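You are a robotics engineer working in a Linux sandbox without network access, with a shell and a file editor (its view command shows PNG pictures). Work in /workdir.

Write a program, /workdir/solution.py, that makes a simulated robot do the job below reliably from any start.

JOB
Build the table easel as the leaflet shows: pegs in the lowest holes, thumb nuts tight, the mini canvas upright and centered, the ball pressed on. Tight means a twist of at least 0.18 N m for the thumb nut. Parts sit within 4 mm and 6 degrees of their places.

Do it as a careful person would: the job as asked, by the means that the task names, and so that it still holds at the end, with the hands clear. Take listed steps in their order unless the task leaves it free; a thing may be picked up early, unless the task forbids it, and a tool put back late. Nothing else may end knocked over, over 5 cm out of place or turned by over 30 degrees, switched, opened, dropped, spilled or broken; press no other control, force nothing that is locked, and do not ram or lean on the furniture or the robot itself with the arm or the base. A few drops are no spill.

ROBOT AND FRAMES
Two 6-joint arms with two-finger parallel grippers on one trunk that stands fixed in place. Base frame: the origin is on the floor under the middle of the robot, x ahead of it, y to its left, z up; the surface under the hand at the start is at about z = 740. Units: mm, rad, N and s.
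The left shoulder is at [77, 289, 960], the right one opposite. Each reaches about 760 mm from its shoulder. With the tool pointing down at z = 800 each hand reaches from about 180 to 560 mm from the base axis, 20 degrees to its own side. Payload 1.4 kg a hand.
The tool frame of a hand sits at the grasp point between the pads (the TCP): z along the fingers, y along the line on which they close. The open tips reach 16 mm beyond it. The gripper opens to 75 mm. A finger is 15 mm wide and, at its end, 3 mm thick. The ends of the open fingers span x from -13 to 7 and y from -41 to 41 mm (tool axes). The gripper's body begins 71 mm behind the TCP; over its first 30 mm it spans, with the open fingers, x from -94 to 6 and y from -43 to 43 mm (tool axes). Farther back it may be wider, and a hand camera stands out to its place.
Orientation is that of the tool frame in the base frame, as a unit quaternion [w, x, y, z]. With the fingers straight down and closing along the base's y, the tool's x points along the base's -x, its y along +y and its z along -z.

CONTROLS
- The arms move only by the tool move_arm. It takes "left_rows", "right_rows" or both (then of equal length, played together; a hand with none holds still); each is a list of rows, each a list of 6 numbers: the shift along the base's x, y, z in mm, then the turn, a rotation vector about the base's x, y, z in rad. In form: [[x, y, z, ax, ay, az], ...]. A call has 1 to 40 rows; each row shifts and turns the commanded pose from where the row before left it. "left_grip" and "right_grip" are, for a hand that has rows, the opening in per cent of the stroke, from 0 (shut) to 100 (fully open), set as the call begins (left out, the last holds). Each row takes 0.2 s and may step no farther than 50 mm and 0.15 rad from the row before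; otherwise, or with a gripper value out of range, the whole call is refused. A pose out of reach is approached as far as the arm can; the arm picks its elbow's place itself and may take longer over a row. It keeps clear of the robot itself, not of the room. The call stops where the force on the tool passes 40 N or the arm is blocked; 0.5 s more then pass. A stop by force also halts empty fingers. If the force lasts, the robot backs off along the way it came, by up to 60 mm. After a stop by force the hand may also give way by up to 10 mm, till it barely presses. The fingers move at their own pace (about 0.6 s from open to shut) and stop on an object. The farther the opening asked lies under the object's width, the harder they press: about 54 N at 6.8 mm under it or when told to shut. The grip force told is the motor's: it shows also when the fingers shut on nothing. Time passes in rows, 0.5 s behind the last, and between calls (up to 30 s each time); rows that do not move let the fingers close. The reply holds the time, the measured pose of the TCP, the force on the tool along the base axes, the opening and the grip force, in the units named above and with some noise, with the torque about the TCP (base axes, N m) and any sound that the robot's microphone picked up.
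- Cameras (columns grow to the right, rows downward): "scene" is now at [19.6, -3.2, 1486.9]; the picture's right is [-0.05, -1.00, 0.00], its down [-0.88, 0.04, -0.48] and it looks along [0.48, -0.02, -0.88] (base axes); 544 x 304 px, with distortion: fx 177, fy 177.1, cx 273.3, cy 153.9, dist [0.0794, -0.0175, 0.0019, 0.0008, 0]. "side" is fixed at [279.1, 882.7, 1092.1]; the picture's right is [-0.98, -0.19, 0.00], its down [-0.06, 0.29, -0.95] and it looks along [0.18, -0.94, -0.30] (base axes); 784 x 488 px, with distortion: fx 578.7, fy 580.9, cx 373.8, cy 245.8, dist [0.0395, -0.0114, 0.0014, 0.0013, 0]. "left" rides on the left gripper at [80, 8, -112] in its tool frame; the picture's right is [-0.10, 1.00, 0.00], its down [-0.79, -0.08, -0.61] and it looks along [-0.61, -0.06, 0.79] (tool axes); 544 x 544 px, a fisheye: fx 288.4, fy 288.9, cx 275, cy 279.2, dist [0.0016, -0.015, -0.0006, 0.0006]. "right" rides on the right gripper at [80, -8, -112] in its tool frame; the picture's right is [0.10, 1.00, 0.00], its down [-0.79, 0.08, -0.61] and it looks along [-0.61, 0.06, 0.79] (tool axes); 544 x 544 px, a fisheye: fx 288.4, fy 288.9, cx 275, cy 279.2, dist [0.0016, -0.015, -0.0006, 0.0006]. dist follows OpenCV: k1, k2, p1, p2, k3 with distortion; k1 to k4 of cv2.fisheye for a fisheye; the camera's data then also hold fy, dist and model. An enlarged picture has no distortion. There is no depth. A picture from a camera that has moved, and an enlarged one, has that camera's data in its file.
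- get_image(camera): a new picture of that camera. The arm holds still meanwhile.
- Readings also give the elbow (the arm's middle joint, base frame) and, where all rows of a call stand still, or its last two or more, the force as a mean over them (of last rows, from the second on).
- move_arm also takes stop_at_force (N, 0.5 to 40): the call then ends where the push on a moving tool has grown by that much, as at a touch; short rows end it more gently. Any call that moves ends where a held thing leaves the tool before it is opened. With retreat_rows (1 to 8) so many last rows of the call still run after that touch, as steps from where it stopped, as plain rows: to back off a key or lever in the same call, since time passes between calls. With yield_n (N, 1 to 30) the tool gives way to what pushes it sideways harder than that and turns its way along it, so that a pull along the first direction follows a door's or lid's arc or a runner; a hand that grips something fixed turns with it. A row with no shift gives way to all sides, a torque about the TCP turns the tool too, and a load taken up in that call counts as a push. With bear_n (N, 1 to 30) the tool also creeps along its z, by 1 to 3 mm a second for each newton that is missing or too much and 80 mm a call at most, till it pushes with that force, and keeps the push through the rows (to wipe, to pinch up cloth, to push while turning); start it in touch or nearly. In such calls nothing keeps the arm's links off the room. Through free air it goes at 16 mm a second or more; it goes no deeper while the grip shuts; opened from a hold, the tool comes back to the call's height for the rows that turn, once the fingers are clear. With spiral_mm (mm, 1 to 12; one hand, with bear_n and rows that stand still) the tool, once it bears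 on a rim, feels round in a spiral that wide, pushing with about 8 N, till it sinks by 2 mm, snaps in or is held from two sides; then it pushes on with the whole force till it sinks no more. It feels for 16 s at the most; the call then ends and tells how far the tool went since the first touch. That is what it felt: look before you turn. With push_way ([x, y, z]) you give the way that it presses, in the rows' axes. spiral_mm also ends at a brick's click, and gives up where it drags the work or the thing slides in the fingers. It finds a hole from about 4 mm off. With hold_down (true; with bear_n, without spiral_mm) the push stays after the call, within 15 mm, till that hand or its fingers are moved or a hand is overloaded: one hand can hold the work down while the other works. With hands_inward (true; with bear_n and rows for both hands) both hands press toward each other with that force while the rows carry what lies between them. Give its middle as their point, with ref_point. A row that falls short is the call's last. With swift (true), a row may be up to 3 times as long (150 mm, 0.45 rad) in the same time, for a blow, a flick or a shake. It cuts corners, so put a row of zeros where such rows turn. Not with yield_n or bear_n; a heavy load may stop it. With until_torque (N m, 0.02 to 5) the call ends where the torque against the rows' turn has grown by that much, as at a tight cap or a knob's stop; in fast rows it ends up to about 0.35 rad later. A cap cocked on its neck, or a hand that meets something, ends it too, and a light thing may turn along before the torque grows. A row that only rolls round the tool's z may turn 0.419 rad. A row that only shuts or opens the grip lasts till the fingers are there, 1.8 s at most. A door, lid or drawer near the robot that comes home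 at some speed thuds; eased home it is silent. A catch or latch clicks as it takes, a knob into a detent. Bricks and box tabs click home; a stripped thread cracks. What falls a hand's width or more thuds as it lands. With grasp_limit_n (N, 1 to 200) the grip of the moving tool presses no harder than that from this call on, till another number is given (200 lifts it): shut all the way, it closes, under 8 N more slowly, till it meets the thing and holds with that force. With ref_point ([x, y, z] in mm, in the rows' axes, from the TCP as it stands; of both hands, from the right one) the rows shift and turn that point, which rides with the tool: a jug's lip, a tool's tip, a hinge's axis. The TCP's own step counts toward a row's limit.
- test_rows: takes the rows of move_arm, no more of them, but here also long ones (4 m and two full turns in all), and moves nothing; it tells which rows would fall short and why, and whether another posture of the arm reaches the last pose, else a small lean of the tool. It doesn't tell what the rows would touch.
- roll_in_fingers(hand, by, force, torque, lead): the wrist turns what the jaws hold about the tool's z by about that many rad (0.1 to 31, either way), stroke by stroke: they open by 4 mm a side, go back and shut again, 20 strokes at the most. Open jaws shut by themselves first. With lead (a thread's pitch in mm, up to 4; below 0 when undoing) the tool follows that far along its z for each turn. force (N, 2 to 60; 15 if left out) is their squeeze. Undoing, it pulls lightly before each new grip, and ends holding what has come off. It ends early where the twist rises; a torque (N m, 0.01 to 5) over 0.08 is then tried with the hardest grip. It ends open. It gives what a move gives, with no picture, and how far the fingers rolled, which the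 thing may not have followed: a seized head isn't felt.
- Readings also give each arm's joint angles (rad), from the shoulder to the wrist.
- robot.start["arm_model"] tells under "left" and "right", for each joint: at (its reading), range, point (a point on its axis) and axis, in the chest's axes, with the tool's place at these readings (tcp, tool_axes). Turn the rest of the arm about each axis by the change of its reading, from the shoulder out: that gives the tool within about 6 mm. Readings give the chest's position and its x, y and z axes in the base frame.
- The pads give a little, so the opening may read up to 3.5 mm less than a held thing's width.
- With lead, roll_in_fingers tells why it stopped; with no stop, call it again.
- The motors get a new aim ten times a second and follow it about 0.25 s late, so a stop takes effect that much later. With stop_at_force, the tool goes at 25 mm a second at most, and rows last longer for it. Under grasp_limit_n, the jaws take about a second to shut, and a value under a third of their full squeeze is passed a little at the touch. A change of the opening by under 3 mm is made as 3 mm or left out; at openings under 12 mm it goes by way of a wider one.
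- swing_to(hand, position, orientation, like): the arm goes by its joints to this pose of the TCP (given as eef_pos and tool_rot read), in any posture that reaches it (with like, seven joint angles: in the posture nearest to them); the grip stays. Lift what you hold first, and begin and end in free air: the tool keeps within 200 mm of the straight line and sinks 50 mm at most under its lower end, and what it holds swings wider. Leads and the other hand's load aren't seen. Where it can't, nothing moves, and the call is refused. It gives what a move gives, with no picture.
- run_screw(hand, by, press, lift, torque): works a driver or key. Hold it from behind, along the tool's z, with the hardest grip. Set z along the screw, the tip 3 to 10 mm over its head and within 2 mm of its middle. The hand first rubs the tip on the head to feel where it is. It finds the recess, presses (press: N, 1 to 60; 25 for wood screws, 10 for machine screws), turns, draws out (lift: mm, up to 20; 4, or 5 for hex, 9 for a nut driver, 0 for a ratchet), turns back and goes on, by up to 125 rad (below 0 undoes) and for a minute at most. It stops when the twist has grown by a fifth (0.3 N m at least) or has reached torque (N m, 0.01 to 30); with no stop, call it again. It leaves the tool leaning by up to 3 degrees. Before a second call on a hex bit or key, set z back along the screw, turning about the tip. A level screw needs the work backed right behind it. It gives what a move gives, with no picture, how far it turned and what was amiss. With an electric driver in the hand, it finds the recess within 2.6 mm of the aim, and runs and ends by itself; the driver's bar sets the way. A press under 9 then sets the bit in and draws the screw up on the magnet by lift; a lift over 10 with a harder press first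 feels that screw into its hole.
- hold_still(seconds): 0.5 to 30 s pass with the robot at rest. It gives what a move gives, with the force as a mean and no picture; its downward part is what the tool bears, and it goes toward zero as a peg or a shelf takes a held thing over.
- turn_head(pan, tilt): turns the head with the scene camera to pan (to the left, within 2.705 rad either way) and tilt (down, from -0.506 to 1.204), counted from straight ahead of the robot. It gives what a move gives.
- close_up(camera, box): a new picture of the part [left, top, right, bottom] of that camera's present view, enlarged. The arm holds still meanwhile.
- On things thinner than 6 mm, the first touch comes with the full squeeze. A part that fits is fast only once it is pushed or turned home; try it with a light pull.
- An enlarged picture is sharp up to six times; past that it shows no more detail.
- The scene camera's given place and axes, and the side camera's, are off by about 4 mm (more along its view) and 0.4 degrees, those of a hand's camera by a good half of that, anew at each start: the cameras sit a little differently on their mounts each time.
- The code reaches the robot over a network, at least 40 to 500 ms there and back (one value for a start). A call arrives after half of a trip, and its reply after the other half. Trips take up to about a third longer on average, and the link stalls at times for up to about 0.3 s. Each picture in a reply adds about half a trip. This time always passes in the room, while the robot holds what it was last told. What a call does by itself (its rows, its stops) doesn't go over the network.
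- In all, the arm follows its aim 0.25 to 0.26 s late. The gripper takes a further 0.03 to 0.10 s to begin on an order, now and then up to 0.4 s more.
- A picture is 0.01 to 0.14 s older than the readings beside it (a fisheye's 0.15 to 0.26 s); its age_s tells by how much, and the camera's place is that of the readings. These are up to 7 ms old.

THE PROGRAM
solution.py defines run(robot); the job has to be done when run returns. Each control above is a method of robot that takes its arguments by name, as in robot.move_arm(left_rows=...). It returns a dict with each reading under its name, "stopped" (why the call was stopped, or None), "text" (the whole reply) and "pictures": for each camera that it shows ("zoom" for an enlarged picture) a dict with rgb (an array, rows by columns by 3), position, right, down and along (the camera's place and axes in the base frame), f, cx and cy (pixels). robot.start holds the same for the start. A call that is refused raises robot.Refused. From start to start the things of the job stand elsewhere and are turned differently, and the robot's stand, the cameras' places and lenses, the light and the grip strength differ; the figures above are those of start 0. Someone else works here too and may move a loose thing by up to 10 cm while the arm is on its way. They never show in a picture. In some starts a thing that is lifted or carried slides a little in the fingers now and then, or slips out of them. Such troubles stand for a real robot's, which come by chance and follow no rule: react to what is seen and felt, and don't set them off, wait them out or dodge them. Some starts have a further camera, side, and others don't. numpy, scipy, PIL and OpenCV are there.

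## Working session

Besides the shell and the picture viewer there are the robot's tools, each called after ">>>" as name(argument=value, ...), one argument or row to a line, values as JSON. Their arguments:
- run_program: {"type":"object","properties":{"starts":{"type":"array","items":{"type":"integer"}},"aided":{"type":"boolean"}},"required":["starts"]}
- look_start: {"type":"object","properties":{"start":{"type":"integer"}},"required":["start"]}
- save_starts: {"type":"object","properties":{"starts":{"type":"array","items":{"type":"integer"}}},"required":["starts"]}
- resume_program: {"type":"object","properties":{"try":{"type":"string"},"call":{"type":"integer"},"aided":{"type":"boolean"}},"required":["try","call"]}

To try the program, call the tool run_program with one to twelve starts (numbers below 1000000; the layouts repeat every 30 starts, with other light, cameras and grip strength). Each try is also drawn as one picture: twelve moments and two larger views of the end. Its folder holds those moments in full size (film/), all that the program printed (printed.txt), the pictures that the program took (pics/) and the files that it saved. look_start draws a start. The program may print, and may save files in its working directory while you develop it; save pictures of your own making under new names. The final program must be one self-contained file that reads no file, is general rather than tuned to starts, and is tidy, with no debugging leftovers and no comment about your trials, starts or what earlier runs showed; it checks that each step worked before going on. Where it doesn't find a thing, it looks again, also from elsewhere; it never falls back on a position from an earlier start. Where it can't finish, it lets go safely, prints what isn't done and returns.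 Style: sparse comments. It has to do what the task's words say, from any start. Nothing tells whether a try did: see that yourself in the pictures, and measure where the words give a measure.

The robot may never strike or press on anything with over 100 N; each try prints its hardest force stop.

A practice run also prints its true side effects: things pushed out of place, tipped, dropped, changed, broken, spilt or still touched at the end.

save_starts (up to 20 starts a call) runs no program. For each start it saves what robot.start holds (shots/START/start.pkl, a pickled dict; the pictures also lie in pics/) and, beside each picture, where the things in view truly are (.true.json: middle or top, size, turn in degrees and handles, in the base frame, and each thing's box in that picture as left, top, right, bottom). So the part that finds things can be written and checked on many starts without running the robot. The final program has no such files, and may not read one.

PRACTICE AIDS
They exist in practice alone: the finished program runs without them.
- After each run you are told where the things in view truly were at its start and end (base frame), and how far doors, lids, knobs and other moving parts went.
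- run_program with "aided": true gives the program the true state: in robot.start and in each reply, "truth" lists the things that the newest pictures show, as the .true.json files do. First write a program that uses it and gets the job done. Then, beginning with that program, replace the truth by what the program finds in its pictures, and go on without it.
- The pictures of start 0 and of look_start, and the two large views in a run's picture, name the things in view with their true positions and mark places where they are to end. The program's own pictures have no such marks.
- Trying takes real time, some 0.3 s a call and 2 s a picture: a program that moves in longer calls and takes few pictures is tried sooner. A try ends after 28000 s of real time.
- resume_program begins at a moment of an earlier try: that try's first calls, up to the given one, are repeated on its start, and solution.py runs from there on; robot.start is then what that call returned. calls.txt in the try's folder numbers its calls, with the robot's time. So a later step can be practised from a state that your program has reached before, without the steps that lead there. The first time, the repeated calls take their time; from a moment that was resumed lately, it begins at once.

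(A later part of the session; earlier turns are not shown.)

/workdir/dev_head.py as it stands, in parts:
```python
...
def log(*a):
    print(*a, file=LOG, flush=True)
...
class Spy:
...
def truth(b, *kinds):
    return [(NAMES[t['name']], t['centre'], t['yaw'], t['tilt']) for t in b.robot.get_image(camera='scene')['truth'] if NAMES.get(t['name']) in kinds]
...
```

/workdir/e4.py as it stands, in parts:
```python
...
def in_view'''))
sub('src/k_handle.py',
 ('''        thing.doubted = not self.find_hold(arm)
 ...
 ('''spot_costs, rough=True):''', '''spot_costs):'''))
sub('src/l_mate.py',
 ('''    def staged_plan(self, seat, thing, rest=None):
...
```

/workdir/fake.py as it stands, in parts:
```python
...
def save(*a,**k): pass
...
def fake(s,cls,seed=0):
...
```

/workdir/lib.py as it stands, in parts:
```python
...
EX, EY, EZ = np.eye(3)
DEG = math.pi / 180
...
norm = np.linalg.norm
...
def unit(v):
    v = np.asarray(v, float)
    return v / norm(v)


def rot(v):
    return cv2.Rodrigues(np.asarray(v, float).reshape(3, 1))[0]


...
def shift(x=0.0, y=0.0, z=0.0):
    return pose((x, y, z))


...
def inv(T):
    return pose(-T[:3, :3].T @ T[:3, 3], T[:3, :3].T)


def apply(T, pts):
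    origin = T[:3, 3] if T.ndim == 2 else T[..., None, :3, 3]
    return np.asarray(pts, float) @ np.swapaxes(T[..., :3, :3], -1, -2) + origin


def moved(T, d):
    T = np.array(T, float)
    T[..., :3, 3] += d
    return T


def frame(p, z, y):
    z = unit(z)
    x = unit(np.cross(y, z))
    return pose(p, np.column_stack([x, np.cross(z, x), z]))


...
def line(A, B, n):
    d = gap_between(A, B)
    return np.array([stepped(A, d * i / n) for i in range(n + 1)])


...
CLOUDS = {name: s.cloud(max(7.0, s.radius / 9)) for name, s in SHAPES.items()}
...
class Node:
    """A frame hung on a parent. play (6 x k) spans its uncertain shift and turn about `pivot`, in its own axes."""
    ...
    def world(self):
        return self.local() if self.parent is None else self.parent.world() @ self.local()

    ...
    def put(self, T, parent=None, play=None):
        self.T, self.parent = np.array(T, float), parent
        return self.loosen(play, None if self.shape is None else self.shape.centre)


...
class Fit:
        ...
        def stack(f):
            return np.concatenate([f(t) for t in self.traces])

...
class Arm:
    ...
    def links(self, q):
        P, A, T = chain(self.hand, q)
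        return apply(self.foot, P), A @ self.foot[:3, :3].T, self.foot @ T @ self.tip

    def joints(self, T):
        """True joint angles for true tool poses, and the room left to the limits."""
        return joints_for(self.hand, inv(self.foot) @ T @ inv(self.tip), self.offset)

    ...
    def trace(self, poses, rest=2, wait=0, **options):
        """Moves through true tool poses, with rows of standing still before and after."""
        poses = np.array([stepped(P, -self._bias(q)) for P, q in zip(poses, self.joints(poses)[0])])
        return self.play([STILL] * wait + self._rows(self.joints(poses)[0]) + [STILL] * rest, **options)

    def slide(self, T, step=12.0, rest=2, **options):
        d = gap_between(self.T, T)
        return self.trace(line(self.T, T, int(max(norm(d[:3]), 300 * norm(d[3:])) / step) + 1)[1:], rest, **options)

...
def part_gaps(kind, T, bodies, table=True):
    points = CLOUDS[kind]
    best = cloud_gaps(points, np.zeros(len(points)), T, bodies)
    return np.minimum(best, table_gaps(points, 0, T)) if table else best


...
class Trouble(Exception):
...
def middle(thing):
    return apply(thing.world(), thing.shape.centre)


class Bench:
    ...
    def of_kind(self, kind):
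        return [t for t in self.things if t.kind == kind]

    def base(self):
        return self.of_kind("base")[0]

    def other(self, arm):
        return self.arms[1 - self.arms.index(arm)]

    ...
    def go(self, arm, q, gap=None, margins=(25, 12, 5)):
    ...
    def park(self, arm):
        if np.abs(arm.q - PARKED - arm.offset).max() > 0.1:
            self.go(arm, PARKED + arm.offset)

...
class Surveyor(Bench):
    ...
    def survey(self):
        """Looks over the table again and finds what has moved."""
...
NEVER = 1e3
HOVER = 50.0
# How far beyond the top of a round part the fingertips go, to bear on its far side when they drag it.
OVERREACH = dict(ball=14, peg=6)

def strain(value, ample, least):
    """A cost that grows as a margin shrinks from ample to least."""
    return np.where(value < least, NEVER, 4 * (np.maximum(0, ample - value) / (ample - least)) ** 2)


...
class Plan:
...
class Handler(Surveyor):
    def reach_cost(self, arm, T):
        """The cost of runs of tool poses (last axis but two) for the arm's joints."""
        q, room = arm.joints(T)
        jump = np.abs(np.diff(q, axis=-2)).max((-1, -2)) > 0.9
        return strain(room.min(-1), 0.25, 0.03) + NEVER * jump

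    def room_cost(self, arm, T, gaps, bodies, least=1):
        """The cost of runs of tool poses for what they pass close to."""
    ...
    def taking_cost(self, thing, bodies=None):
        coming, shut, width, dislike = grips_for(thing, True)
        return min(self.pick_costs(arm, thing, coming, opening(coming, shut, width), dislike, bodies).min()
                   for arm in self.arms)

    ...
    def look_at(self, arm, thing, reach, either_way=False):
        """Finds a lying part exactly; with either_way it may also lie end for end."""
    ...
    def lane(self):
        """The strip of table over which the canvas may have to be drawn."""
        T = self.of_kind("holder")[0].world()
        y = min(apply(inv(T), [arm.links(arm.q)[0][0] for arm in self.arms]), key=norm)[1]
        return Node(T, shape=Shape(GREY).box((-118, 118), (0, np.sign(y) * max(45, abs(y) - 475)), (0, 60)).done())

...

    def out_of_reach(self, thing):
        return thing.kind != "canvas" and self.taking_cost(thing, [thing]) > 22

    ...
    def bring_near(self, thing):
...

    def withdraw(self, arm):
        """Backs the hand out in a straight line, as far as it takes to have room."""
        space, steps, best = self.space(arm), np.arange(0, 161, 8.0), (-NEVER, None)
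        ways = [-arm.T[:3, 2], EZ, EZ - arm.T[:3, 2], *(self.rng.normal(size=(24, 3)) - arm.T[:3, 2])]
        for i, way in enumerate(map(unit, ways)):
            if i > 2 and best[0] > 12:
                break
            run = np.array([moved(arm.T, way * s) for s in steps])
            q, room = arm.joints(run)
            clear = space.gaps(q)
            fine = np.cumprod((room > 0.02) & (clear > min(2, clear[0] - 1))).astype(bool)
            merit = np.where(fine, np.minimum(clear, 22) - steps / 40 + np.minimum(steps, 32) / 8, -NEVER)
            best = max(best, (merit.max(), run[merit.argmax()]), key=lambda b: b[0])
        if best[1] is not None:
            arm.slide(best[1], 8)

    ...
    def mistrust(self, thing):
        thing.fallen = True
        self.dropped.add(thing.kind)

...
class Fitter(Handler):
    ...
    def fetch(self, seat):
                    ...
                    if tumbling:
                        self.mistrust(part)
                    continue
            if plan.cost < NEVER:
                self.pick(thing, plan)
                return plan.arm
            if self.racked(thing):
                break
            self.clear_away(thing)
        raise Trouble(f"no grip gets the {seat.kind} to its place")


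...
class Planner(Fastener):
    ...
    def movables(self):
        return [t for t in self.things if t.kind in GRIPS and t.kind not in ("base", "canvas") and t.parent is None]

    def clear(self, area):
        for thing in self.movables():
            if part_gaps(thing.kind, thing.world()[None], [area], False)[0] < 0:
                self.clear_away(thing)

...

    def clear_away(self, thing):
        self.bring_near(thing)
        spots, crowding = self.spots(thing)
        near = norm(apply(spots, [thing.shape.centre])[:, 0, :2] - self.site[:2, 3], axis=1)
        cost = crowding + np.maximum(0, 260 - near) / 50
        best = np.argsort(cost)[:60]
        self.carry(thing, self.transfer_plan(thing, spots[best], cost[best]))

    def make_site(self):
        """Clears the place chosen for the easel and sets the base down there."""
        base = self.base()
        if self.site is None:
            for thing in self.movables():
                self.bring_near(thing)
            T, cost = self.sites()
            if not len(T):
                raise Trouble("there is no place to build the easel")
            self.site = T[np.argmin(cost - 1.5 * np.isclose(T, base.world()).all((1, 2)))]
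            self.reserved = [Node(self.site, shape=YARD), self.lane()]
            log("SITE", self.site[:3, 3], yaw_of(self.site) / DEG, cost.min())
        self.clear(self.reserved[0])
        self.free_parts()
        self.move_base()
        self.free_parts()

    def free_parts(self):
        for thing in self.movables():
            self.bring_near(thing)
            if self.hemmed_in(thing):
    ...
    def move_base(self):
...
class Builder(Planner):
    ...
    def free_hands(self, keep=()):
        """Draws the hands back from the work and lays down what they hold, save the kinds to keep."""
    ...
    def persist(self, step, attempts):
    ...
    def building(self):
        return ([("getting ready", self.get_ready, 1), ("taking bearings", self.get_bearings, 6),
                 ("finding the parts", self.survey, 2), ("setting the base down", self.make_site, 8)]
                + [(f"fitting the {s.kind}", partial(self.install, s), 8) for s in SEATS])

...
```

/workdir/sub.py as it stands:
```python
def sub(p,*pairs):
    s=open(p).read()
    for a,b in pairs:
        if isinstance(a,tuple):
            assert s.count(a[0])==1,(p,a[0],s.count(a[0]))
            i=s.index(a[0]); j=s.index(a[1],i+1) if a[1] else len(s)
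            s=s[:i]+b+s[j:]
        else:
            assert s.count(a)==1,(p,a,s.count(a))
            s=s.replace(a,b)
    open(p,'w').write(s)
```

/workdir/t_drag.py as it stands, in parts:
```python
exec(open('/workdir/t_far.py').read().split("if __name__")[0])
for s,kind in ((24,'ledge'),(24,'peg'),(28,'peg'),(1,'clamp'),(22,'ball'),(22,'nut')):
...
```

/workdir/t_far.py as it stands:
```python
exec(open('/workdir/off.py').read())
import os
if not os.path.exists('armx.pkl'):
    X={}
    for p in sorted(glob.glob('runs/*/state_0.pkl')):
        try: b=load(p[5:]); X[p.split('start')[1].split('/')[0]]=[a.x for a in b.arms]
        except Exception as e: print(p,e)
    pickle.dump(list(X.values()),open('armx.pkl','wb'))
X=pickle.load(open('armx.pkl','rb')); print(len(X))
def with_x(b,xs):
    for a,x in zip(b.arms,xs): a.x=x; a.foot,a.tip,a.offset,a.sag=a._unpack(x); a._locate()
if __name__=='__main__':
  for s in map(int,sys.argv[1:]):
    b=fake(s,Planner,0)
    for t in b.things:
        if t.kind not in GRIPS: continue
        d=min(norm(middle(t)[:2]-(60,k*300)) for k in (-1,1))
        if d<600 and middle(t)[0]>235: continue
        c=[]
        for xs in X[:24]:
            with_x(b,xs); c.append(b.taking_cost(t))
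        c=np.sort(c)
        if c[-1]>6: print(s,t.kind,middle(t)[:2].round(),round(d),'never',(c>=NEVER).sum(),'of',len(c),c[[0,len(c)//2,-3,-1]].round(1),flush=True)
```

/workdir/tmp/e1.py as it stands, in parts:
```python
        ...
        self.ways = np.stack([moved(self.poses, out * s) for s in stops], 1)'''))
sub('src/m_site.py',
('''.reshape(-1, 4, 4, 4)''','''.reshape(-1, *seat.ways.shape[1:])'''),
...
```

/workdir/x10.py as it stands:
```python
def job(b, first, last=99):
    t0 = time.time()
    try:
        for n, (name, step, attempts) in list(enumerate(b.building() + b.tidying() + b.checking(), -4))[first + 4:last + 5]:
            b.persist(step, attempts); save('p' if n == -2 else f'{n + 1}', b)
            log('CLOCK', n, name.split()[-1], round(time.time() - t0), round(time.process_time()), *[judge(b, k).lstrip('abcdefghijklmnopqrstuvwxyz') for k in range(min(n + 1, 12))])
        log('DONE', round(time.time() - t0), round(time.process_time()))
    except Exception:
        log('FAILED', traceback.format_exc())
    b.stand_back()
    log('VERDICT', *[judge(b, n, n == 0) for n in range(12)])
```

```bash
cd /workdir && cat > /tmp/e.py <<'EOF'
from sub import sub
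sub('src/k_handle.py',
 (('# How far beyond the top of a round part','\n\ndef strain'),''),
 (('    def out_of_reach','    def withdraw'),'''    def shoulders(self):
        return np.array([arm.links(arm.q)[0][0] for arm in self.arms])

    def distance(self, points):
        """How far points on the table are from the nearer arm."""
        return norm((points[..., None, :] - self.shoulders())[..., :2], axis=-1).min(-1)

    def drag_plan(self, thing):
        """Hooks shut fingertips over a part's far edge; the plan's goal is a free shift that brings the part near."""
        T, cloud = thing.world(), apply(thing.world(), CLOUDS[thing.kind])
        top = cloud[cloud[:, 2] > cloud[:, 2].max() - 1].mean(0)
        rolls = thing.kind == "peg" and abs(T[2, 2]) < 0.5
        ways = [k * T[:3, 2] for k in (-1, 1)] if rolls else [rot(EZ * a * 15 * DEG) @ EX for a in range(24)]
        shifts = np.array([unit(way * (1, 1, 0)) * length for way in ways for length in (30, 50, 75)])
        bodies = [t for t in self.things if t is not thing] + self.fixtures
        clear = np.array([part_gaps(thing.kind, line(T, moved(T, d), 5), bodies, False) for d in shifts])
        clear = np.minimum(clear[:, -1], clear.min(1) + np.maximum(0, 8 - clear[:, 0]))
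        cost, plans = self.distance(top + shifts) / 10 + strain(clear, 25, 5), []
        for arm, shoulder in zip(self.arms, self.shoulders()):
            for out in (rot(EZ * a * DEG) @ unit((top - shoulder) * (1, 1, 0)) for a in (-25, -12, 0, 12, 25)):
                probes = top - 2.5 * EZ + np.outer(np.arange(130), out)
                edge = np.flatnonzero(thing.shape.distance(apply(inv(T), probes)) < 0).max(initial=0)
                hooks = np.array([frame(top + (edge + 8) * out, math.tan(p * DEG) * out - EZ, k * EZ) @ shift(z=-16)
                                  for p in (35, 43, 50, 55) for k in (-1, 1)])
                aligned = cost + 6 * shifts @ out / norm(shifts, axis=1)
                for d, c in sorted(zip(shifts, aligned), key=lambda s: s[1])[:4]:
                    runs = np.stack([moved(hooks, s) for s in (40 * EZ, -7 * EZ, d / 2 - 7 * EZ, d - 7 * EZ)], 1)
                    total = (c + self.reach_cost(arm, runs) + self.room_cost(arm, runs, np.zeros(len(runs)), bodies)
                             + 4 * hooks[:, 2, 2] + self.rng.uniform(0, 0.5, len(runs)))
                    hook = inv(T) @ hooks[total.argmin()]
                    plans.append(Plan(total.min(), arm, hook, hook, 0, d))
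        return min(plans, key=lambda p: p.cost)

    def drag(self, thing, plan):
        arm, hook = plan.arm, moved(thing.world() @ plan.shut, -middle(thing))
        log("DRAG", thing.kind, arm.hand, middle(thing), hook[:3, 3], hook[:3, 2], plan.goal, plan.cost)
        self.park(self.other(arm))
        self.go(arm, arm.joints(moved(hook, middle(thing) + 40 * EZ))[0], 0)
        self.look_at(arm, thing, 14)
        arm.slide(moved(hook, middle(thing) + 15 * EZ), trust=0.4)
        self.look_at(arm, thing, 5)
        low = moved(hook, middle(thing) - 12 * EZ)
        corners = (arm.T, low, moved(low, plan.goal), moved(low, plan.goal + 50 * EZ))
        arm.trace(np.concatenate([line(a, b, 12)[1:] for a, b in zip(corners, corners[1:])]), trust=0, stop_at_force=25)
        log("dragged", arm.stopped, arm.force)
        thing.put(moved(thing.world(), plan.goal)).doubted = True
        self.mistrust(thing)
        if arm.stopped:
            raise Trouble(f"the {thing.kind} can't be dragged")

'''),
 ('''        y = min(apply(inv(T), [arm.links(arm.q)[0][0] for arm in self.arms]), key=norm)[1]
''','''        y = min(apply(inv(T), self.shoulders()), key=norm)[1]
'''))
sub('src/m_site.py',
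 ('''    def clear_away(self, thing):
        self.bring_near(thing)
''','''    def bring_near(self):
        """Drags in the parts that are too far away to be gripped, and tells whether there were any."""
        for count in range(6):
            far = [t for t in self.movables() if self.distance(middle(t)) > 560 and self.taking_cost(t, [t]) > 22]
            plan, thing = min(((self.drag_plan(t), t) for t in far), key=lambda p: p[0].cost, default=(None, None))
            if not far or plan.cost >= NEVER:
                break
            self.drag(thing, plan)
            self.survey()
        return count > 0

    def clear_away(self, thing):
'''),
 ('''            for thing in self.movables():
                self.bring_near(thing)
''','''            self.bring_near()
'''),
 ('''        for thing in self.movables():
            self.bring_near(thing)
            if self.hemmed_in''','''        self.bring_near()
        for thing in self.movables():
            if self.hemmed_in'''),
 ('''        """Clears the place chosen for the easel and sets the base down there."""
''','''        """Clears the place chosen for the easel, sets the base down there and leaves every part within reach."""
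'''))
sub('src/l_mate.py',
 ('''            self.clear_away(thing)
''','''            if not self.bring_near():
                self.clear_away(thing)
'''))
EOF
PYTHONPATH=. python /tmp/e.py; cat src/[a-y]_*.py > lib.py
cat > x18.py <<'EOF'
def run(robot):
    b = Builder(Spy(robot))
    for name, step, n in b.building()[:3]: b.persist(step, n)
    save('p', b)
    for _ in range(5):
        try:
            thing = max(b.movables(), key=lambda t: b.distance(middle(t)))
            log('BEFORE', thing.kind, b.distance(middle(thing)), b.taking_cost(thing, [thing]), truth(b, thing.kind))
            plan = b.drag_plan(thing)
            if plan.cost >= NEVER: b.things.remove(thing); log('cost never'); continue
            b.drag(thing, plan); b.survey()
            log('AFTER', [middle(t) for t in b.of_kind(thing.kind)], truth(b, thing.kind))
        except Trouble as e:
            log('TROUBLE', e); b.free_hands(); b.survey()
EOF
./build.sh x10.py x18.py; python final.py
python - <<'EOF'
exec(open('/workdir/t_far.py').read().split("if __name__")[0])
for s,kind in ((24,'ledge'),(28,'peg'),(1,'clamp'),(22,'ball'),(22,'nut')):
    b=fake(s,Planner,0); t=max(b.of_kind(kind),key=lambda t:b.distance(middle(t))); T=t.world()
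    for xs in X[:8]:
        with_x(b,xs); t.put(T); out=[]
        for _ in range(3):
            p=b.drag_plan(t); out+=[p.arm.hand,round(p.cost),round(math.acos(-(t.world()@p.shut)[2,2])/DEG),p.goal[:2].round()]
            if p.cost>=NEVER: break
            t.put(moved(t.world(),p.goal)); c=b.taking_cost(t,[t]); out+=['->',round(c,1),round(b.taking_cost(t),1)]
            if c<22: break
        print(s,kind,*out,flush=True)
EOF
```

```text
3017 solution.py
undefined set()
unused globals [] ['numpy']
unused attrs set()
2870 lines
27
24 ledge left 57 55 [-50.   0.] -> 1000.0 1000.0 left 58 55 [-8. 29.] -> 1000.0 1000.0 left 57 50 [-19.  72.] -> 12.1 1000.0
24 ledge left 57 55 [-50.   0.] -> 1000.0 1000.0 left 58 55 [-19.  72.] -> 12.3 1000.0
24 ledge left 56 50 [-48.  13.] -> 1000.0 1000.0 left 56 50 [-19.  72.] -> 11.4 1000.0
24 ledge left 57 55 [-53.  53.] -> 1000.0 1000.0 left 55 55 [-13.  48.] -> 16.3 1000.0
24 ledge left 58 55 [-48.  13.] -> 1000.0 1000.0 left 58 50 [-19.  72.] -> 1000.0 1000.0 left 56 50 [-8. 29.] -> 17.6 1000.0
24 ledge left 56 50 [-50.   0.] -> 1000.0 1000.0 left 57 55 [-19.  72.] -> 11.0 12.9
24 ledge left 54 55 [-53.  53.] -> 9.3 9.3
24 ledge left 61 55 [-50.   0.] -> 1000.0 1000.0 left 60 50 [-8. 29.] -> 1000.0 1000.0 left 59 55 [-19.  72.] -> 1000.0 1000.0
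28 peg right 56 50 [-75.   7.] -> 2.5 2.7
28 peg right 56 50 [-75.   7.] -> 2.5 2.6
28 peg right 64 55 [-75.   7.] -> 2.7 4.6
28 peg right 56 50 [-75.   7.] -> 2.5 2.8
28 peg right 57 50 [-75.   7.] -> 2.5 3.7
28 peg right 55 50 [-75.   7.] -> 2.4 2.4
28 peg right 55 50 [-75.   7.] -> 2.4 2.4
28 peg right 55 50 [-75.   7.] -> 2.4 2.4
1 clamp left 1061 35 [-13.  48.]
1 clamp left 1061 35 [-19.  72.]
1 clamp left 1061 35 [-19.  72.]
1 clamp left 1061 35 [-13.  48.]
1 clamp left 1062 35 [-19.  72.]
1 clamp left 1061 35 [-19.  72.]
1 clamp left 68 55 [ 0. 75.] -> 0.8 1.6
1 clamp right 1063 35 [-15. -26.]
22 ball left 54 50 [-72.  19.] -> 1.1 1.1
22 ball left 53 50 [-72.  19.] -> 1.1 1.1
22 ball left 53 50 [-72.  19.] -> 1.1 1.1
22 ball left 53 50 [-72.  19.] -> 1.1 1.1
22 ball left 54 50 [-72.  19.] -> 1.1 1.1
22 ball left 53 50 [-72.  19.] -> 1.1 1.1
22 ball left 51 43 [-65.  37.] -> 0.9 0.9
22 ball left 55 55 [-72.  19.] -> 1.2 1.2
22 nut right 54 43 [-72. -19.] -> 0.9 1.0
22 nut right 54 43 [-72. -19.] -> 0.8 1.0
22 nut right 58 50 [-43. -25.] -> 1.1 1.1
22 nut right 54 43 [-72. -19.] -> 1.0 1.0
22 nut right 55 50 [-43. -25.] -> 1.0 1.0
22 nut right 53 43 [-72. -19.] -> 0.8 0.9
22 nut right 53 43 [-72. -19.] -> 0.8 1.0
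22 nut right 53 43 [-72. -19.] -> 0.8 0.9
```

```bash
cd /workdir && cat > /tmp/e.py <<'EOF'
from sub import sub
sub('src/m_site.py',
 ('''        for thing in self.movables():
            own = apply(np''','''        for thing in self.far_parts(self.things, 12):
            inward = unit(min((self.shoulders() - middle(thing)) * (1, 1, 0), key=norm))
            track = [Node(moved(thing.world(), s * inward), shape=thing.shape) for s in (50, 100, 150)]
            cost += np.minimum(8, strain(part_gaps("base", T, track, False), 40, 10))
        for thing in self.movables():
            own = apply(np'''),
 ('''    def clear(self, area):''','''    def far_parts(self, bodies, cost):
        """The far parts that cost more than that to take from among the bodies."""
        return [t for t in self.movables() if self.distance(middle(t)) > 560 and self.taking_cost(t, bodies) > cost]

    def clear(self, area):'''),
 ('''            far = [t for t in self.movables() if self.distance(middle(t)) > 560 and self.taking_cost(t, [t]) > 22]
            plan, thing = min(((self.drag_plan(t), t) for t in far), key=lambda p: p[0].cost, default=(None, None))
            if not far or plan.cost >= NEVER:
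''','''            plans = [(self.drag_plan(t), t) for t in self.far_parts([self.base()], 22)]
            plan, thing = min(plans, key=lambda p: p[0].cost, default=(None, None))
            if not plans or plan.cost >= NEVER:
'''),
 ('''            self.bring_near()
            T, cost''','''            T, cost'''),
 ('''        self.free_parts()
        self.move_base()
        self.free_parts()

    def free_parts(self):
        self.bring_near()
''','''        self.free_parts()
        self.move_base()
        self.bring_near()
        self.free_parts()

    def free_parts(self):
'''),
 ('''        base = self.base()
        if self.site is None:
''','''        if self.site is None:
'''),
 ('np.isclose(T, base.world())','np.isclose(T, self.base().world())'))
EOF
PYTHONPATH=. python /tmp/e.py; cat src/[a-y]_*.py > lib.py; ./build.sh x10.py x18.py; python final.py; sed -n '/def carry/,$p' src/m_site.py
```

```text
3023 solution.py
undefined set()
unused globals [] ['numpy']
unused attrs set()
2876 lines
    def carry(self, thing, plan):
        if plan is None:
            raise Trouble(f"the {thing.kind} can't be moved")
        self.pick(thing, plan)
        self.put_down(plan.arm, plan.goal)

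    def bring_near(self):
        """Drags in the parts that are too far away to be gripped, and tells whether there were any."""
        for count in range(6):
            plans = [(self.drag_plan(t), t) for t in self.far_parts([self.base()], 22)]
            plan, thing = min(plans, key=lambda p: p[0].cost, default=(None, None))
            if not plans or plan.cost >= NEVER:
                break
            self.drag(thing, plan)
            self.survey()
        return count > 0

    def clear_away(self, thing):
        spots, crowding = self.spots(thing)
        near = norm(apply(spots, [thing.shape.centre])[:, 0, :2] - self.site[:2, 3], axis=1)
        cost = crowding + np.maximum(0, 260 - near) / 50
        best = np.argsort(cost)[:60]
        self.carry(thing, self.transfer_plan(thing, spots[best], cost[best]))

    def make_site(self):
        """Clears the place chosen for the easel, sets the base down there and leaves every part within reach."""
        if self.site is None:
            T, cost = self.sites()
            if not len(T):
                raise Trouble("there is no place to build the easel")
            self.site = T[np.argmin(cost - 1.5 * np.isclose(T, self.base().world()).all((1, 2)))]
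            self.reserved = [Node(self.site, shape=YARD), self.lane()]
            log("SITE", self.site[:3, 3], yaw_of(self.site) / DEG, cost.min())
        self.clear(self.reserved[0])
        self.free_parts()
        self.move_base()
        self.bring_near()
        self.free_parts()

    def free_parts(self):
        for thing in self.movables():
            if self.hemmed_in(thing):
                log("HEMMED", thing.kind)
                self.clear_away(thing)

    def move_base(self):
        base = self.base()
        for _ in range(4):
            d = gap_between(base.world(), self.site)
            if norm(d[:2]) < 14 and abs(d[5]) < 6 * DEG:
                return
            plan = self.transfer_plan(base, self.site[None], np.zeros(1))
            log("BASE", plan and (plan.arm.hand, plan.cost))
            if plan is None or plan.cost > 12:
                spots = np.array([moved(self.site @ turn(EZ, a * 20 * DEG), (x, y, 0)) for a in range(18)
                                  for x in (0, 40) for y in (-60, 0, 60)])
                spots = spots[apply(spots, CLOUDS["base"])[..., 0].min(1) > self.edge]
                cost = strain(part_gaps("base", spots, [t for t in self.things if t is not base], False), 25, 8)
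                halfway = self.transfer_plan(base, spots, cost + np.abs(gap_between(spots, self.site)[:, 5]))
                log("HALFWAY", halfway and (halfway.arm.hand, halfway.cost))
                plan = halfway if plan is None or halfway and halfway.cost + 5 < plan.cost else plan
            self.carry(base, plan)
            self.look_at(plan.arm, base, 10)
        raise Trouble("the base can't be brought to its place")
```

>>> run_program(
  starts=[54,52,58,31],
  aided=true,
)

```text
start 54: the program ran to its end; ended at 271 s after 114 calls; force stops 0; side effects: none; picture: runs/060_start54/film.png
truly, at the start (base frame, mm): easel base middle [496.0, 146.0, 764.0], turned -163.0 degrees; easel upright middle [458.0, 436.0, 748.0], turned -9.0 degrees; ledge peg middle [703.0, -92.0, 747.0], turned 29.0 degrees; easel upright middle [561.0, 399.0, 748.0], turned 14.0 degrees; ledge peg middle [569.0, -5.0, 747.0], turned -40.0 degrees; canvas ledge middle [725.0, 152.0, 750.0], turned -92.0 degrees; cross rail middle [442.0, -75.0, 748.0], turned 58.0 degrees; easel mast middle [384.0, 447.0, 746.0], turned 6.0 degrees; mini canvas middle [711.0, 424.0, 821.0], turned -52.0 degrees; canvas clamp middle [554.0, -183.0, 753.0], turned -149.0 degrees; thumb nut middle [659.0, -173.0, 747.0], turned -153.0 degrees; thumb nut middle [644.0, -2.0, 747.0], turned 156.0 degrees; mast ball middle [516.0, -284.0, 751.0], turned 156.0 degrees; peg holder middle [410.0, -250.0, 755.0], turned -90.0 degrees
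truly, at the end (base frame, mm): easel base middle [496.0, 146.0, 764.0], turned -163.0 degrees; easel upright middle [458.0, 436.0, 748.0], turned -9.0 degrees; ledge peg middle [607.0, -44.0, 747.0], turned -97.0 degrees; easel upright middle [561.0, 399.0, 748.0], turned 14.0 degrees; ledge peg middle [569.0, -5.0, 747.0], turned -40.0 degrees; canvas ledge middle [662.0, 224.0, 750.0], turned -91.0 degrees; cross rail middle [442.0, -75.0, 748.0], turned 58.0 degrees; easel mast middle [384.0, 447.0, 746.0], turned 6.0 degrees; mini canvas middle [711.0, 424.0, 821.0], turned -52.0 degrees; canvas clamp middle [554.0, -183.0, 753.0], turned -149.0 degrees; thumb nut middle [659.0, -173.0, 747.0], turned -153.0 degrees; thumb nut middle [589.0, -57.0, 747.0], turned 156.0 degrees; mast ball middle [516.0, -284.0, 751.0], turned 156.0 degrees; peg holder middle [410.0, -250.0, 755.0], turned -90.0 degrees; wine charm box middle [430.0, -690.0, 753.0], turned -82.0 degrees

start 52: the program ran to its end; ended at 302 s after 116 calls; force stops 0; side effects: none; picture: runs/060_start52/film.png
truly, at the start (base frame, mm): easel base middle [472.0, 182.0, 764.0], turned -122.0 degrees; easel upright middle [459.0, 501.0, 748.0], turned 7.0 degrees; ledge peg middle [334.0, 6.0, 747.0], turned -130.0 degrees; easel upright middle [505.0, 481.0, 748.0], turned 0.0 degrees; ledge peg middle [479.0, -153.0, 747.0], turned 10.0 degrees; canvas ledge middle [514.0, -7.0, 750.0], turned 178.0 degrees; cross rail middle [472.0, -85.0, 748.0], turned 173.0 degrees; easel mast middle [374.0, 505.0, 746.0], turned -3.0 degrees; mini canvas middle [641.0, 468.0, 821.0], turned -129.0 degrees; canvas clamp middle [550.0, -232.0, 753.0], turned 2.0 degrees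; thumb nut middle [694.0, -57.0, 747.0], turned -12.0 degrees; thumb nut middle [611.0, -111.0, 747.0], turned -49.0 degrees; mast ball middle [713.0, 85.0, 751.0], turned 81.0 degrees; peg holder middle [410.0, -200.0, 755.0], turned -90.0 degrees
truly, at the end (base frame, mm): easel base middle [472.0, 182.0, 764.0], turned -122.0 degrees; easel upright middle [459.0, 501.0, 748.0], turned 7.0 degrees; ledge peg middle [334.0, 6.0, 747.0], turned -130.0 degrees; easel upright middle [505.0, 481.0, 748.0], turned 0.0 degrees; ledge peg middle [479.0, -153.0, 747.0], turned 10.0 degrees; canvas ledge middle [514.0, -7.0, 750.0], turned 178.0 degrees; cross rail middle [472.0, -85.0, 748.0], turned 173.0 degrees; easel mast middle [374.0, 505.0, 746.0], turned -3.0 degrees; mini canvas middle [641.0, 468.0, 821.0], turned -129.0 degrees; canvas clamp middle [550.0, -232.0, 753.0], turned 2.0 degrees; thumb nut middle [563.0, -133.0, 747.0], turned -10.0 degrees; thumb nut middle [612.0, -112.0, 747.0], turned -47.0 degrees; mast ball middle [574.0, 123.0, 751.0], turned 86.0 degrees; wine charm box middle [430.0, -640.0, 753.0], turned -82.0 degrees; varnish jar middle [430.0, -740.0, 760.0], turned -90.0 degrees; peg holder middle [410.0, -200.0, 755.0], turned -90.0 degrees

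start 58: the program ran to its end; ended at 276 s after 115 calls; force stops 0; side effects: none; picture: runs/060_start58/film.png
truly, at the start (base frame, mm): easel base middle [566.0, 212.0, 764.0], turned -102.0 degrees; easel upright middle [464.0, 542.0, 748.0], turned 2.0 degrees; ledge peg middle [671.0, -166.0, 747.0], turned 44.0 degrees; easel upright middle [513.0, 503.0, 748.0], turned -4.0 degrees; ledge peg middle [697.0, -34.0, 747.0], turned 85.0 degrees; canvas ledge middle [530.0, 37.0, 750.0], turned 0.0 degrees; cross rail middle [368.0, 70.0, 748.0], turned 91.0 degrees; easel mast middle [394.0, 456.0, 746.0], turned -11.0 degrees; mini canvas middle [696.0, 527.0, 821.0], turned -73.0 degrees; canvas clamp middle [475.0, -86.0, 753.0], turned -96.0 degrees; thumb nut middle [614.0, -69.0, 747.0], turned 144.0 degrees; thumb nut middle [503.0, -159.0, 747.0], turned -39.0 degrees; mast ball middle [384.0, 291.0, 751.0], turned 166.0 degrees; peg holder middle [410.0, -150.0, 755.0], turned -90.0 degrees; wine charm box middle [430.0, -590.0, 753.0], turned -82.0 degrees; varnish jar middle [430.0, -690.0, 760.0], turned -90.0 degrees
truly, at the end (base frame, mm): easel base middle [566.0, 212.0, 764.0], turned -102.0 degrees; easel upright middle [464.0, 542.0, 748.0], turned 2.0 degrees; ledge peg middle [626.0, -111.0, 747.0], turned 20.0 degrees; easel upright middle [513.0, 503.0, 748.0], turned -4.0 degrees; ledge peg middle [556.0, -8.0, 747.0], turned 91.0 degrees; canvas ledge middle [530.0, 37.0, 750.0], turned 0.0 degrees; cross rail middle [368.0, 70.0, 748.0], turned 91.0 degrees; easel mast middle [394.0, 456.0, 746.0], turned -11.0 degrees; mini canvas middle [696.0, 527.0, 821.0], turned -73.0 degrees; canvas clamp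 middle [475.0, -86.0, 753.0], turned -96.0 degrees; thumb nut middle [543.0, -110.0, 747.0], turned 145.0 degrees; thumb nut middle [503.0, -159.0, 747.0], turned -39.0 degrees; mast ball middle [384.0, 291.0, 751.0], turned 166.0 degrees; wine charm box middle [430.0, -590.0, 753.0], turned -82.0 degrees; varnish jar middle [430.0, -690.0, 760.0], turned -90.0 degrees; brush box middle [540.0, -630.0, 751.0], turned -92.0 degrees

start 31: the program ran to its end; ended at 231 s after 90 calls; force stops 0; side effects: none; picture: runs/060_start31/film.png
truly, at the start (base frame, mm): easel base middle [551.0, 133.0, 764.0], turned 5.0 degrees; easel upright middle [566.0, 399.0, 748.0], turned -11.0 degrees; ledge peg middle [392.0, -389.0, 747.0], turned -2.0 degrees; easel upright middle [451.0, 337.0, 748.0], turned 12.0 degrees; ledge peg middle [378.0, 53.0, 747.0], turned -51.0 degrees; canvas ledge middle [574.0, -83.0, 750.0], turned 20.0 degrees; cross rail middle [549.0, -243.0, 748.0], turned 17.0 degrees; easel mast middle [378.0, 291.0, 746.0], turned 0.0 degrees; mini canvas middle [738.0, 366.0, 821.0], turned -99.0 degrees; canvas clamp middle [723.0, 56.0, 753.0], turned -112.0 degrees; thumb nut middle [494.0, -326.0, 747.0], turned -168.0 degrees; thumb nut middle [420.0, -159.0, 747.0], turned 130.0 degrees; mast ball middle [729.0, -206.0, 751.0], turned -16.0 degrees; peg holder middle [410.0, -300.0, 755.0], turned -90.0 degrees; wine charm box middle [430.0, -740.0, 753.0], turned -82.0 degrees
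truly, at the end (base frame, mm): easel base middle [551.0, 133.0, 764.0], turned 5.0 degrees; easel upright middle [566.0, 399.0, 748.0], turned -11.0 degrees; ledge peg middle [392.0, -389.0, 747.0], turned -2.0 degrees; easel upright middle [451.0, 337.0, 748.0], turned 12.0 degrees; ledge peg middle [378.0, 53.0, 747.0], turned -51.0 degrees; canvas ledge middle [574.0, -83.0, 750.0], turned 20.0 degrees; cross rail middle [549.0, -243.0, 748.0], turned 17.0 degrees; easel mast middle [378.0, 291.0, 746.0], turned 0.0 degrees; mini canvas middle [738.0, 366.0, 821.0], turned -99.0 degrees; canvas clamp middle [723.0, 56.0, 753.0], turned -112.0 degrees; thumb nut middle [494.0, -326.0, 747.0], turned -168.0 degrees; thumb nut middle [420.0, -159.0, 747.0], turned 130.0 degrees; mast ball middle [608.0, -165.0, 751.0], turned -11.0 degrees; peg holder middle [410.0, -300.0, 755.0], turned -90.0 degrees; wine charm box middle [430.0, -740.0, 753.0], turned -82.0 degrees
```

```bash
cd /workdir && for d in runs/060_*; do echo $d; sed -n '/SAVED p/,$p' $d/log.txt | grep -E "SAVED|BEFORE|AFTER|DRAG|dragged|TROUBLE|#|cost" | cut -c1-200; done
```

```text
runs/060_start31
SAVED p call 53
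BEFORE clamp 687.7932285749526 1.1575712110370513 [('clamp', [723.0, 56.0, 753.0], -112.0, 0)]
cost never
BEFORE ball 683.3452843892474 1.9980231352047857 [('ball', [729.0, -206.0, 751.0], -16.0, 0)]
DRAG ball right [ 736.44 -214.81  751.5 ] [ 3.54 -0.21 23.2 ] [ 0.68 -0.05 -0.73] [-72.44  19.41   0.  ] 53.355041493452624
TROUBLE the ball isn't where it was
BEFORE ball 712.7612496754213 1000.0 [('ball', [744.0, -130.0, 751.0], -12.0, 0)]
DRAG ball right [ 751.76 -138.38  751.5 ] [ 1.35  0.04 20.67] [ 0.82  0.03 -0.57] [-72.44 -19.41   0.  ] 56.49549597235451
dragged None [ 3.65  0.65 -2.2 ]
AFTER [array([ 685.65, -156.99,  751.5 ])] [('ball', [678.0, -148.0, 751.0], -11.0, 0)]
BEFORE clamp 687.7962027221358 1.1575712110370513 [('clamp', [723.0, 56.0, 753.0], -112.0, 0)]
cost never
BEFORE ball 644.0965352892614 1.0589623817620215 [('ball', [678.0, -148.0, 751.0], -11.0, 0)]
DRAG ball right [ 685.65 -156.99  751.5 ] [ 5.13  1.24 24.6 ] [ 0.56  0.13 -0.82] [-72.44 -19.41   0.  ] 47.9494390513449
dragged None [ 0.9   0.42 -2.31]
AFTER [array([ 615.05, -173.98,  751.5 ])] [('ball', [608.0, -165.0, 751.0], -11.0, 0)]
runs/060_start52
SAVED p call 53
BEFORE nut 694.635019516894 4.941753774333056 [('nut', [694.0, -57.0, 747.0], -12.0, 0), ('nut', [611.0, -111.0, 747.0], -49.0, 0)]
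DRAG nut right [697.25 -58.25 747.  ] [ 7.94  1.29 16.84] [ 0.76  0.11 -0.64] [-48.3  -12.94   0.  ] 56.34314881562693
dragged None [ 2.62  0.8  -1.7 ]
AFTER [array([648.44, -72.14, 747.  ]), array([ 614.79, -112.82,  747.  ])] [('nut', [645.0, -71.0, 747.0], -11.0, 0), ('nut', [611.0, -111.0, 747.0], -49.0, 0)]
BEFORE ball 688.3319259578096 3.013355379407442 [('ball', [713.0, 85.0, 751.0], 81.0, 0)]
DRAG ball left [717.61  84.57 751.5 ] [ 2.19 -0.19 21.78] [ 0.76 -0.09 -0.64] [-72.44  19.41   0.  ] 53.04800501297991
dragged None [ 0.81 -0.9  -2.49]
AFTER [array([650.51, 102.33, 751.5 ])] [('ball', [647.0, 103.0, 751.0], 79.0, 0)]
BEFORE nut 644.1276888742464 1.0702584244007167 [('nut', [645.0, -71.0, 747.0], -11.0, 0), ('nut', [611.0, -111.0, 747.0], -49.0, 0)]
DRAG nut right [648.55 -72.13 747.  ] [ 9.28  1.5  18.26] [ 0.67  0.11 -0.73] [-50.   0.   0.] 51.916257877600856
dragged None [ 0.07 -0.07 -1.83]
AFTER [array([602.61, -72.35, 747.  ]), array([ 614.83, -112.94,  747.  ])] [('nut', [599.0, -71.0, 747.0], -10.0, 0), ('nut', [611.0, -111.0, 747.0], -49.0, 0)]
BEFORE ball 619.152596539311 0.9687345828816394 [('ball', [647.0, 103.0, 751.0], 79.0, 0)]
DRAG ball left [650.62 102.21 751.5 ] [ 5.02 -1.56 24.6 ] [ 0.54 -0.19 -0.82] [-72.44  19.41   0.  ] 45.371293504759976
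dragged None [ 0.84 -0.34 -2.05]
AFTER [array([577.24, 122.48, 751.5 ])] [('ball', [574.0, 123.0, 751.0], 86.0, 0)]
BEFORE nut 601.4391139104874 0.91767584309206 [('nut', [599.0, -71.0, 747.0], -10.0, 0), ('nut', [611.0, -111.0, 747.0], -49.0, 0)]
DRAG nut right [602.65 -72.33 747.  ] [ 9.24  6.15 19.66] [ 0.47  0.32 -0.82] [-37.5  -64.95   0.  ] 50.29858728206103
dragged None [ 2.86  1.26 -1.59]
AFTER [array([ 566.84, -134.63,  747.  ]), array([ 615.41, -113.29,  747.  ])] [('nut', [563.0, -133.0, 747.0], -10.0, 0), ('nut', [612.0, -112.0, 747.0], -47.0, 0)]
runs/060_start54
SAVED p call 54
BEFORE ledge 676.8324839219224 1000.0 [('ledge', [725.0, 152.0, 750.0], -92.0, 0)]
DRAG ledge left [722.91 137.26 750.  ] [22.68 -8.21 19.14] [ 0.8  -0.19 -0.57] [-48.3   12.94   0.  ] 55.8631741312063
dragged None [ 4.04 -0.74 -2.3 ]
AFTER [array([683.22, 147.76, 750.  ])] [('ledge', [685.0, 162.0, 750.0], -93.0, 0)]
BEFORE peg 673.469589355199 5.723561473091238 [('peg', [703.0, -92.0, 747.0], 29.0, 90), ('peg', [569.0, -5.0, 747.0], -40.0, 90)]
DRAG peg right [ 699.38 -105.3   747.04] [  8.21 -10.62  18.69] [ 0.68  0.05 -0.73] [-23.4   44.18   0.  ] 61.757614522988995
dragged None [ 5.24  1.85 -1.09]
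AFTER [array([566.09, -17.93, 747.04]), array([664.38, -77.92, 747.04])] [('peg', [669.0, -65.0, 747.0], -127.0, 90), ('peg', [569.0, -5.0, 747.0], -40.0, 90)]
BEFORE nut 652.479865883008 1.1034176480579725 [('nut', [659.0, -173.0, 747.0], -153.0, 0), ('nut', [644.0, -2.0, 747.0], 156.0, 0)]
DRAG nut right [640.38 -15.8  747.  ] [ 7.33  5.89 18.26] [ 0.53  0.43 -0.73] [-53.03 -53.03   0.  ] 49.49131696622367
dragged None [ 2.43  1.35 -1.47]
AFTER [array([ 654.32, -187.14,  747.  ]), array([585.2 , -70.37, 747.  ])] [('nut', [659.0, -173.0, 747.0], -153.0, 0), ('nut', [589.0, -57.0, 747.0], 155.0, 0)]
BEFORE peg 649.6447454205156 5.714180979783223 [('peg', [669.0, -65.0, 747.0], -127.0, 90), ('peg', [569.0, -5.0, 747.0], -40.0, 90)]
DRAG peg right [664.48 -77.94 747.04] [13.05 -6.93 18.69] [ 0.68  0.09 -0.73] [-59.06  46.23   0.  ] 55.60089552684113
dragged None [-0.36 -0.43 -1.05]
AFTER [array([566.09, -17.93, 747.04]), array([602.79, -57.07, 747.04])] [('peg', [607.0, -44.0, 747.0], -97.0, 90), ('peg', [569.0, -5.0, 747.0], -40.0, 90)]
BEFORE ledge 635.5388617996399 1000.0 [('ledge', [685.0, 162.0, 750.0], -93.0, 0)]
DRAG ledge left [683.23 147.81 750.  ] [ 22.85 -14.51  19.14] [ 0.64 -0.51 -0.57] [-19.41  72.44   0.  ] 54.96213434792676
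dragged None [ 3.66  0.26 -2.07]
AFTER [array([660.95, 210.25, 750.  ])] [('ledge', [662.0, 224.0, 750.0], -91.0, 0)]
runs/060_start58
SAVED p call 54
BEFORE peg 675.2275392584028 7.618554245598863 [('peg', [671.0, -166.0, 747.0], 44.0, 90), ('peg', [697.0, -34.0, 747.0], 85.0, 90)]
DRAG peg right [707.18 -48.27 747.04] [15.42  0.01 18.69] [ 0.67  0.13 -0.73] [-74.78   5.69   0.  ] 54.17315335328946
dragged None [ 0.15 -0.49 -1.87]
AFTER [array([640.99, -38.64, 747.04]), array([ 681.13, -180.23,  747.04])] [('peg', [671.0, -166.0, 747.0], 44.0, 90), ('peg', [631.0, -25.0, 747.0], 70.0, 90)]
BEFORE peg 619.5380848077044 2.5997157227287775 [('peg', [671.0, -166.0, 747.0], 44.0, 90), ('peg', [631.0, -25.0, 747.0], 70.0, 90)]
DRAG peg left [640.99 -38.64 747.04] [14.8  -6.72 18.69] [ 0.51 -0.45 -0.73] [-28.1   10.51   0.  ] 53.486857824685885
dragged None [ 3.64 -2.38 -2.15]
AFTER [array([614.74, -29.77, 747.04]), array([ 681.12, -180.23,  747.04])] [('peg', [671.0, -166.0, 747.0], 44.0, 90), ('peg', [605.0, -16.0, 747.0], 77.0, 90)]
BEFORE peg 609.1848297050054 5.216235634417091 [('peg', [671.0, -166.0, 747.0], 44.0, 90), ('peg', [605.0, -16.0, 747.0], 77.0, 90)]
DRAG peg right [ 681.12 -180.23  747.04] [12.84 -9.61 18.69] [ 0.66 -0.15 -0.73] [-51.96  54.08   0.  ] 50.966567587650154
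dragged None [ 0.57 -0.25 -1.79]
AFTER [array([614.8 , -29.79, 747.04]), array([ 637.51, -124.92,  747.04])] [('peg', [626.0, -111.0, 747.0], 20.0, 90), ('peg', [605.0, -16.0, 747.0], 77.0, 90)]
BEFORE peg 600.3699010897673 2.348886475879377 [('peg', [626.0, -111.0, 747.0], 20.0, 90), ('peg', [605.0, -16.0, 747.0], 77.0, 90)]
DRAG peg left [614.8  -29.79 747.04] [16.33 -4.92 20.09] [ 0.5  -0.29 -0.82] [-48.65  11.53   0.  ] 51.795640420654955
dragged None [ 1.32 -0.59 -1.8 ]
AFTER [array([565.93, -22.14, 747.04]), array([ 637.54, -124.94,  747.04])] [('peg', [626.0, -111.0, 747.0], 20.0, 90), ('peg', [556.0, -8.0, 747.0], 91.0, 90)]
BEFORE nut 585.5611939662681 0.7915479680294106 [('nut', [614.0, -69.0, 747.0], 144.0, 0), ('nut', [503.0, -159.0, 747.0], -39.0, 0)]
DRAG nut right [624.68 -83.75 747.  ] [10.21  4.46 19.66] [ 0.53  0.23 -0.82] [-64.95 -37.5    0.  ] 43.70339100418905
dragged None [ 0.17  0.02 -1.99]
AFTER [array([ 513.01, -172.94,  747.  ]), array([ 553.72, -123.78,  747.  ])] [('nut', [543.0, -110.0, 747.0], 145.0, 0), ('nut', [503.0, -159.0, 747.0], -39.0, 0)]
```

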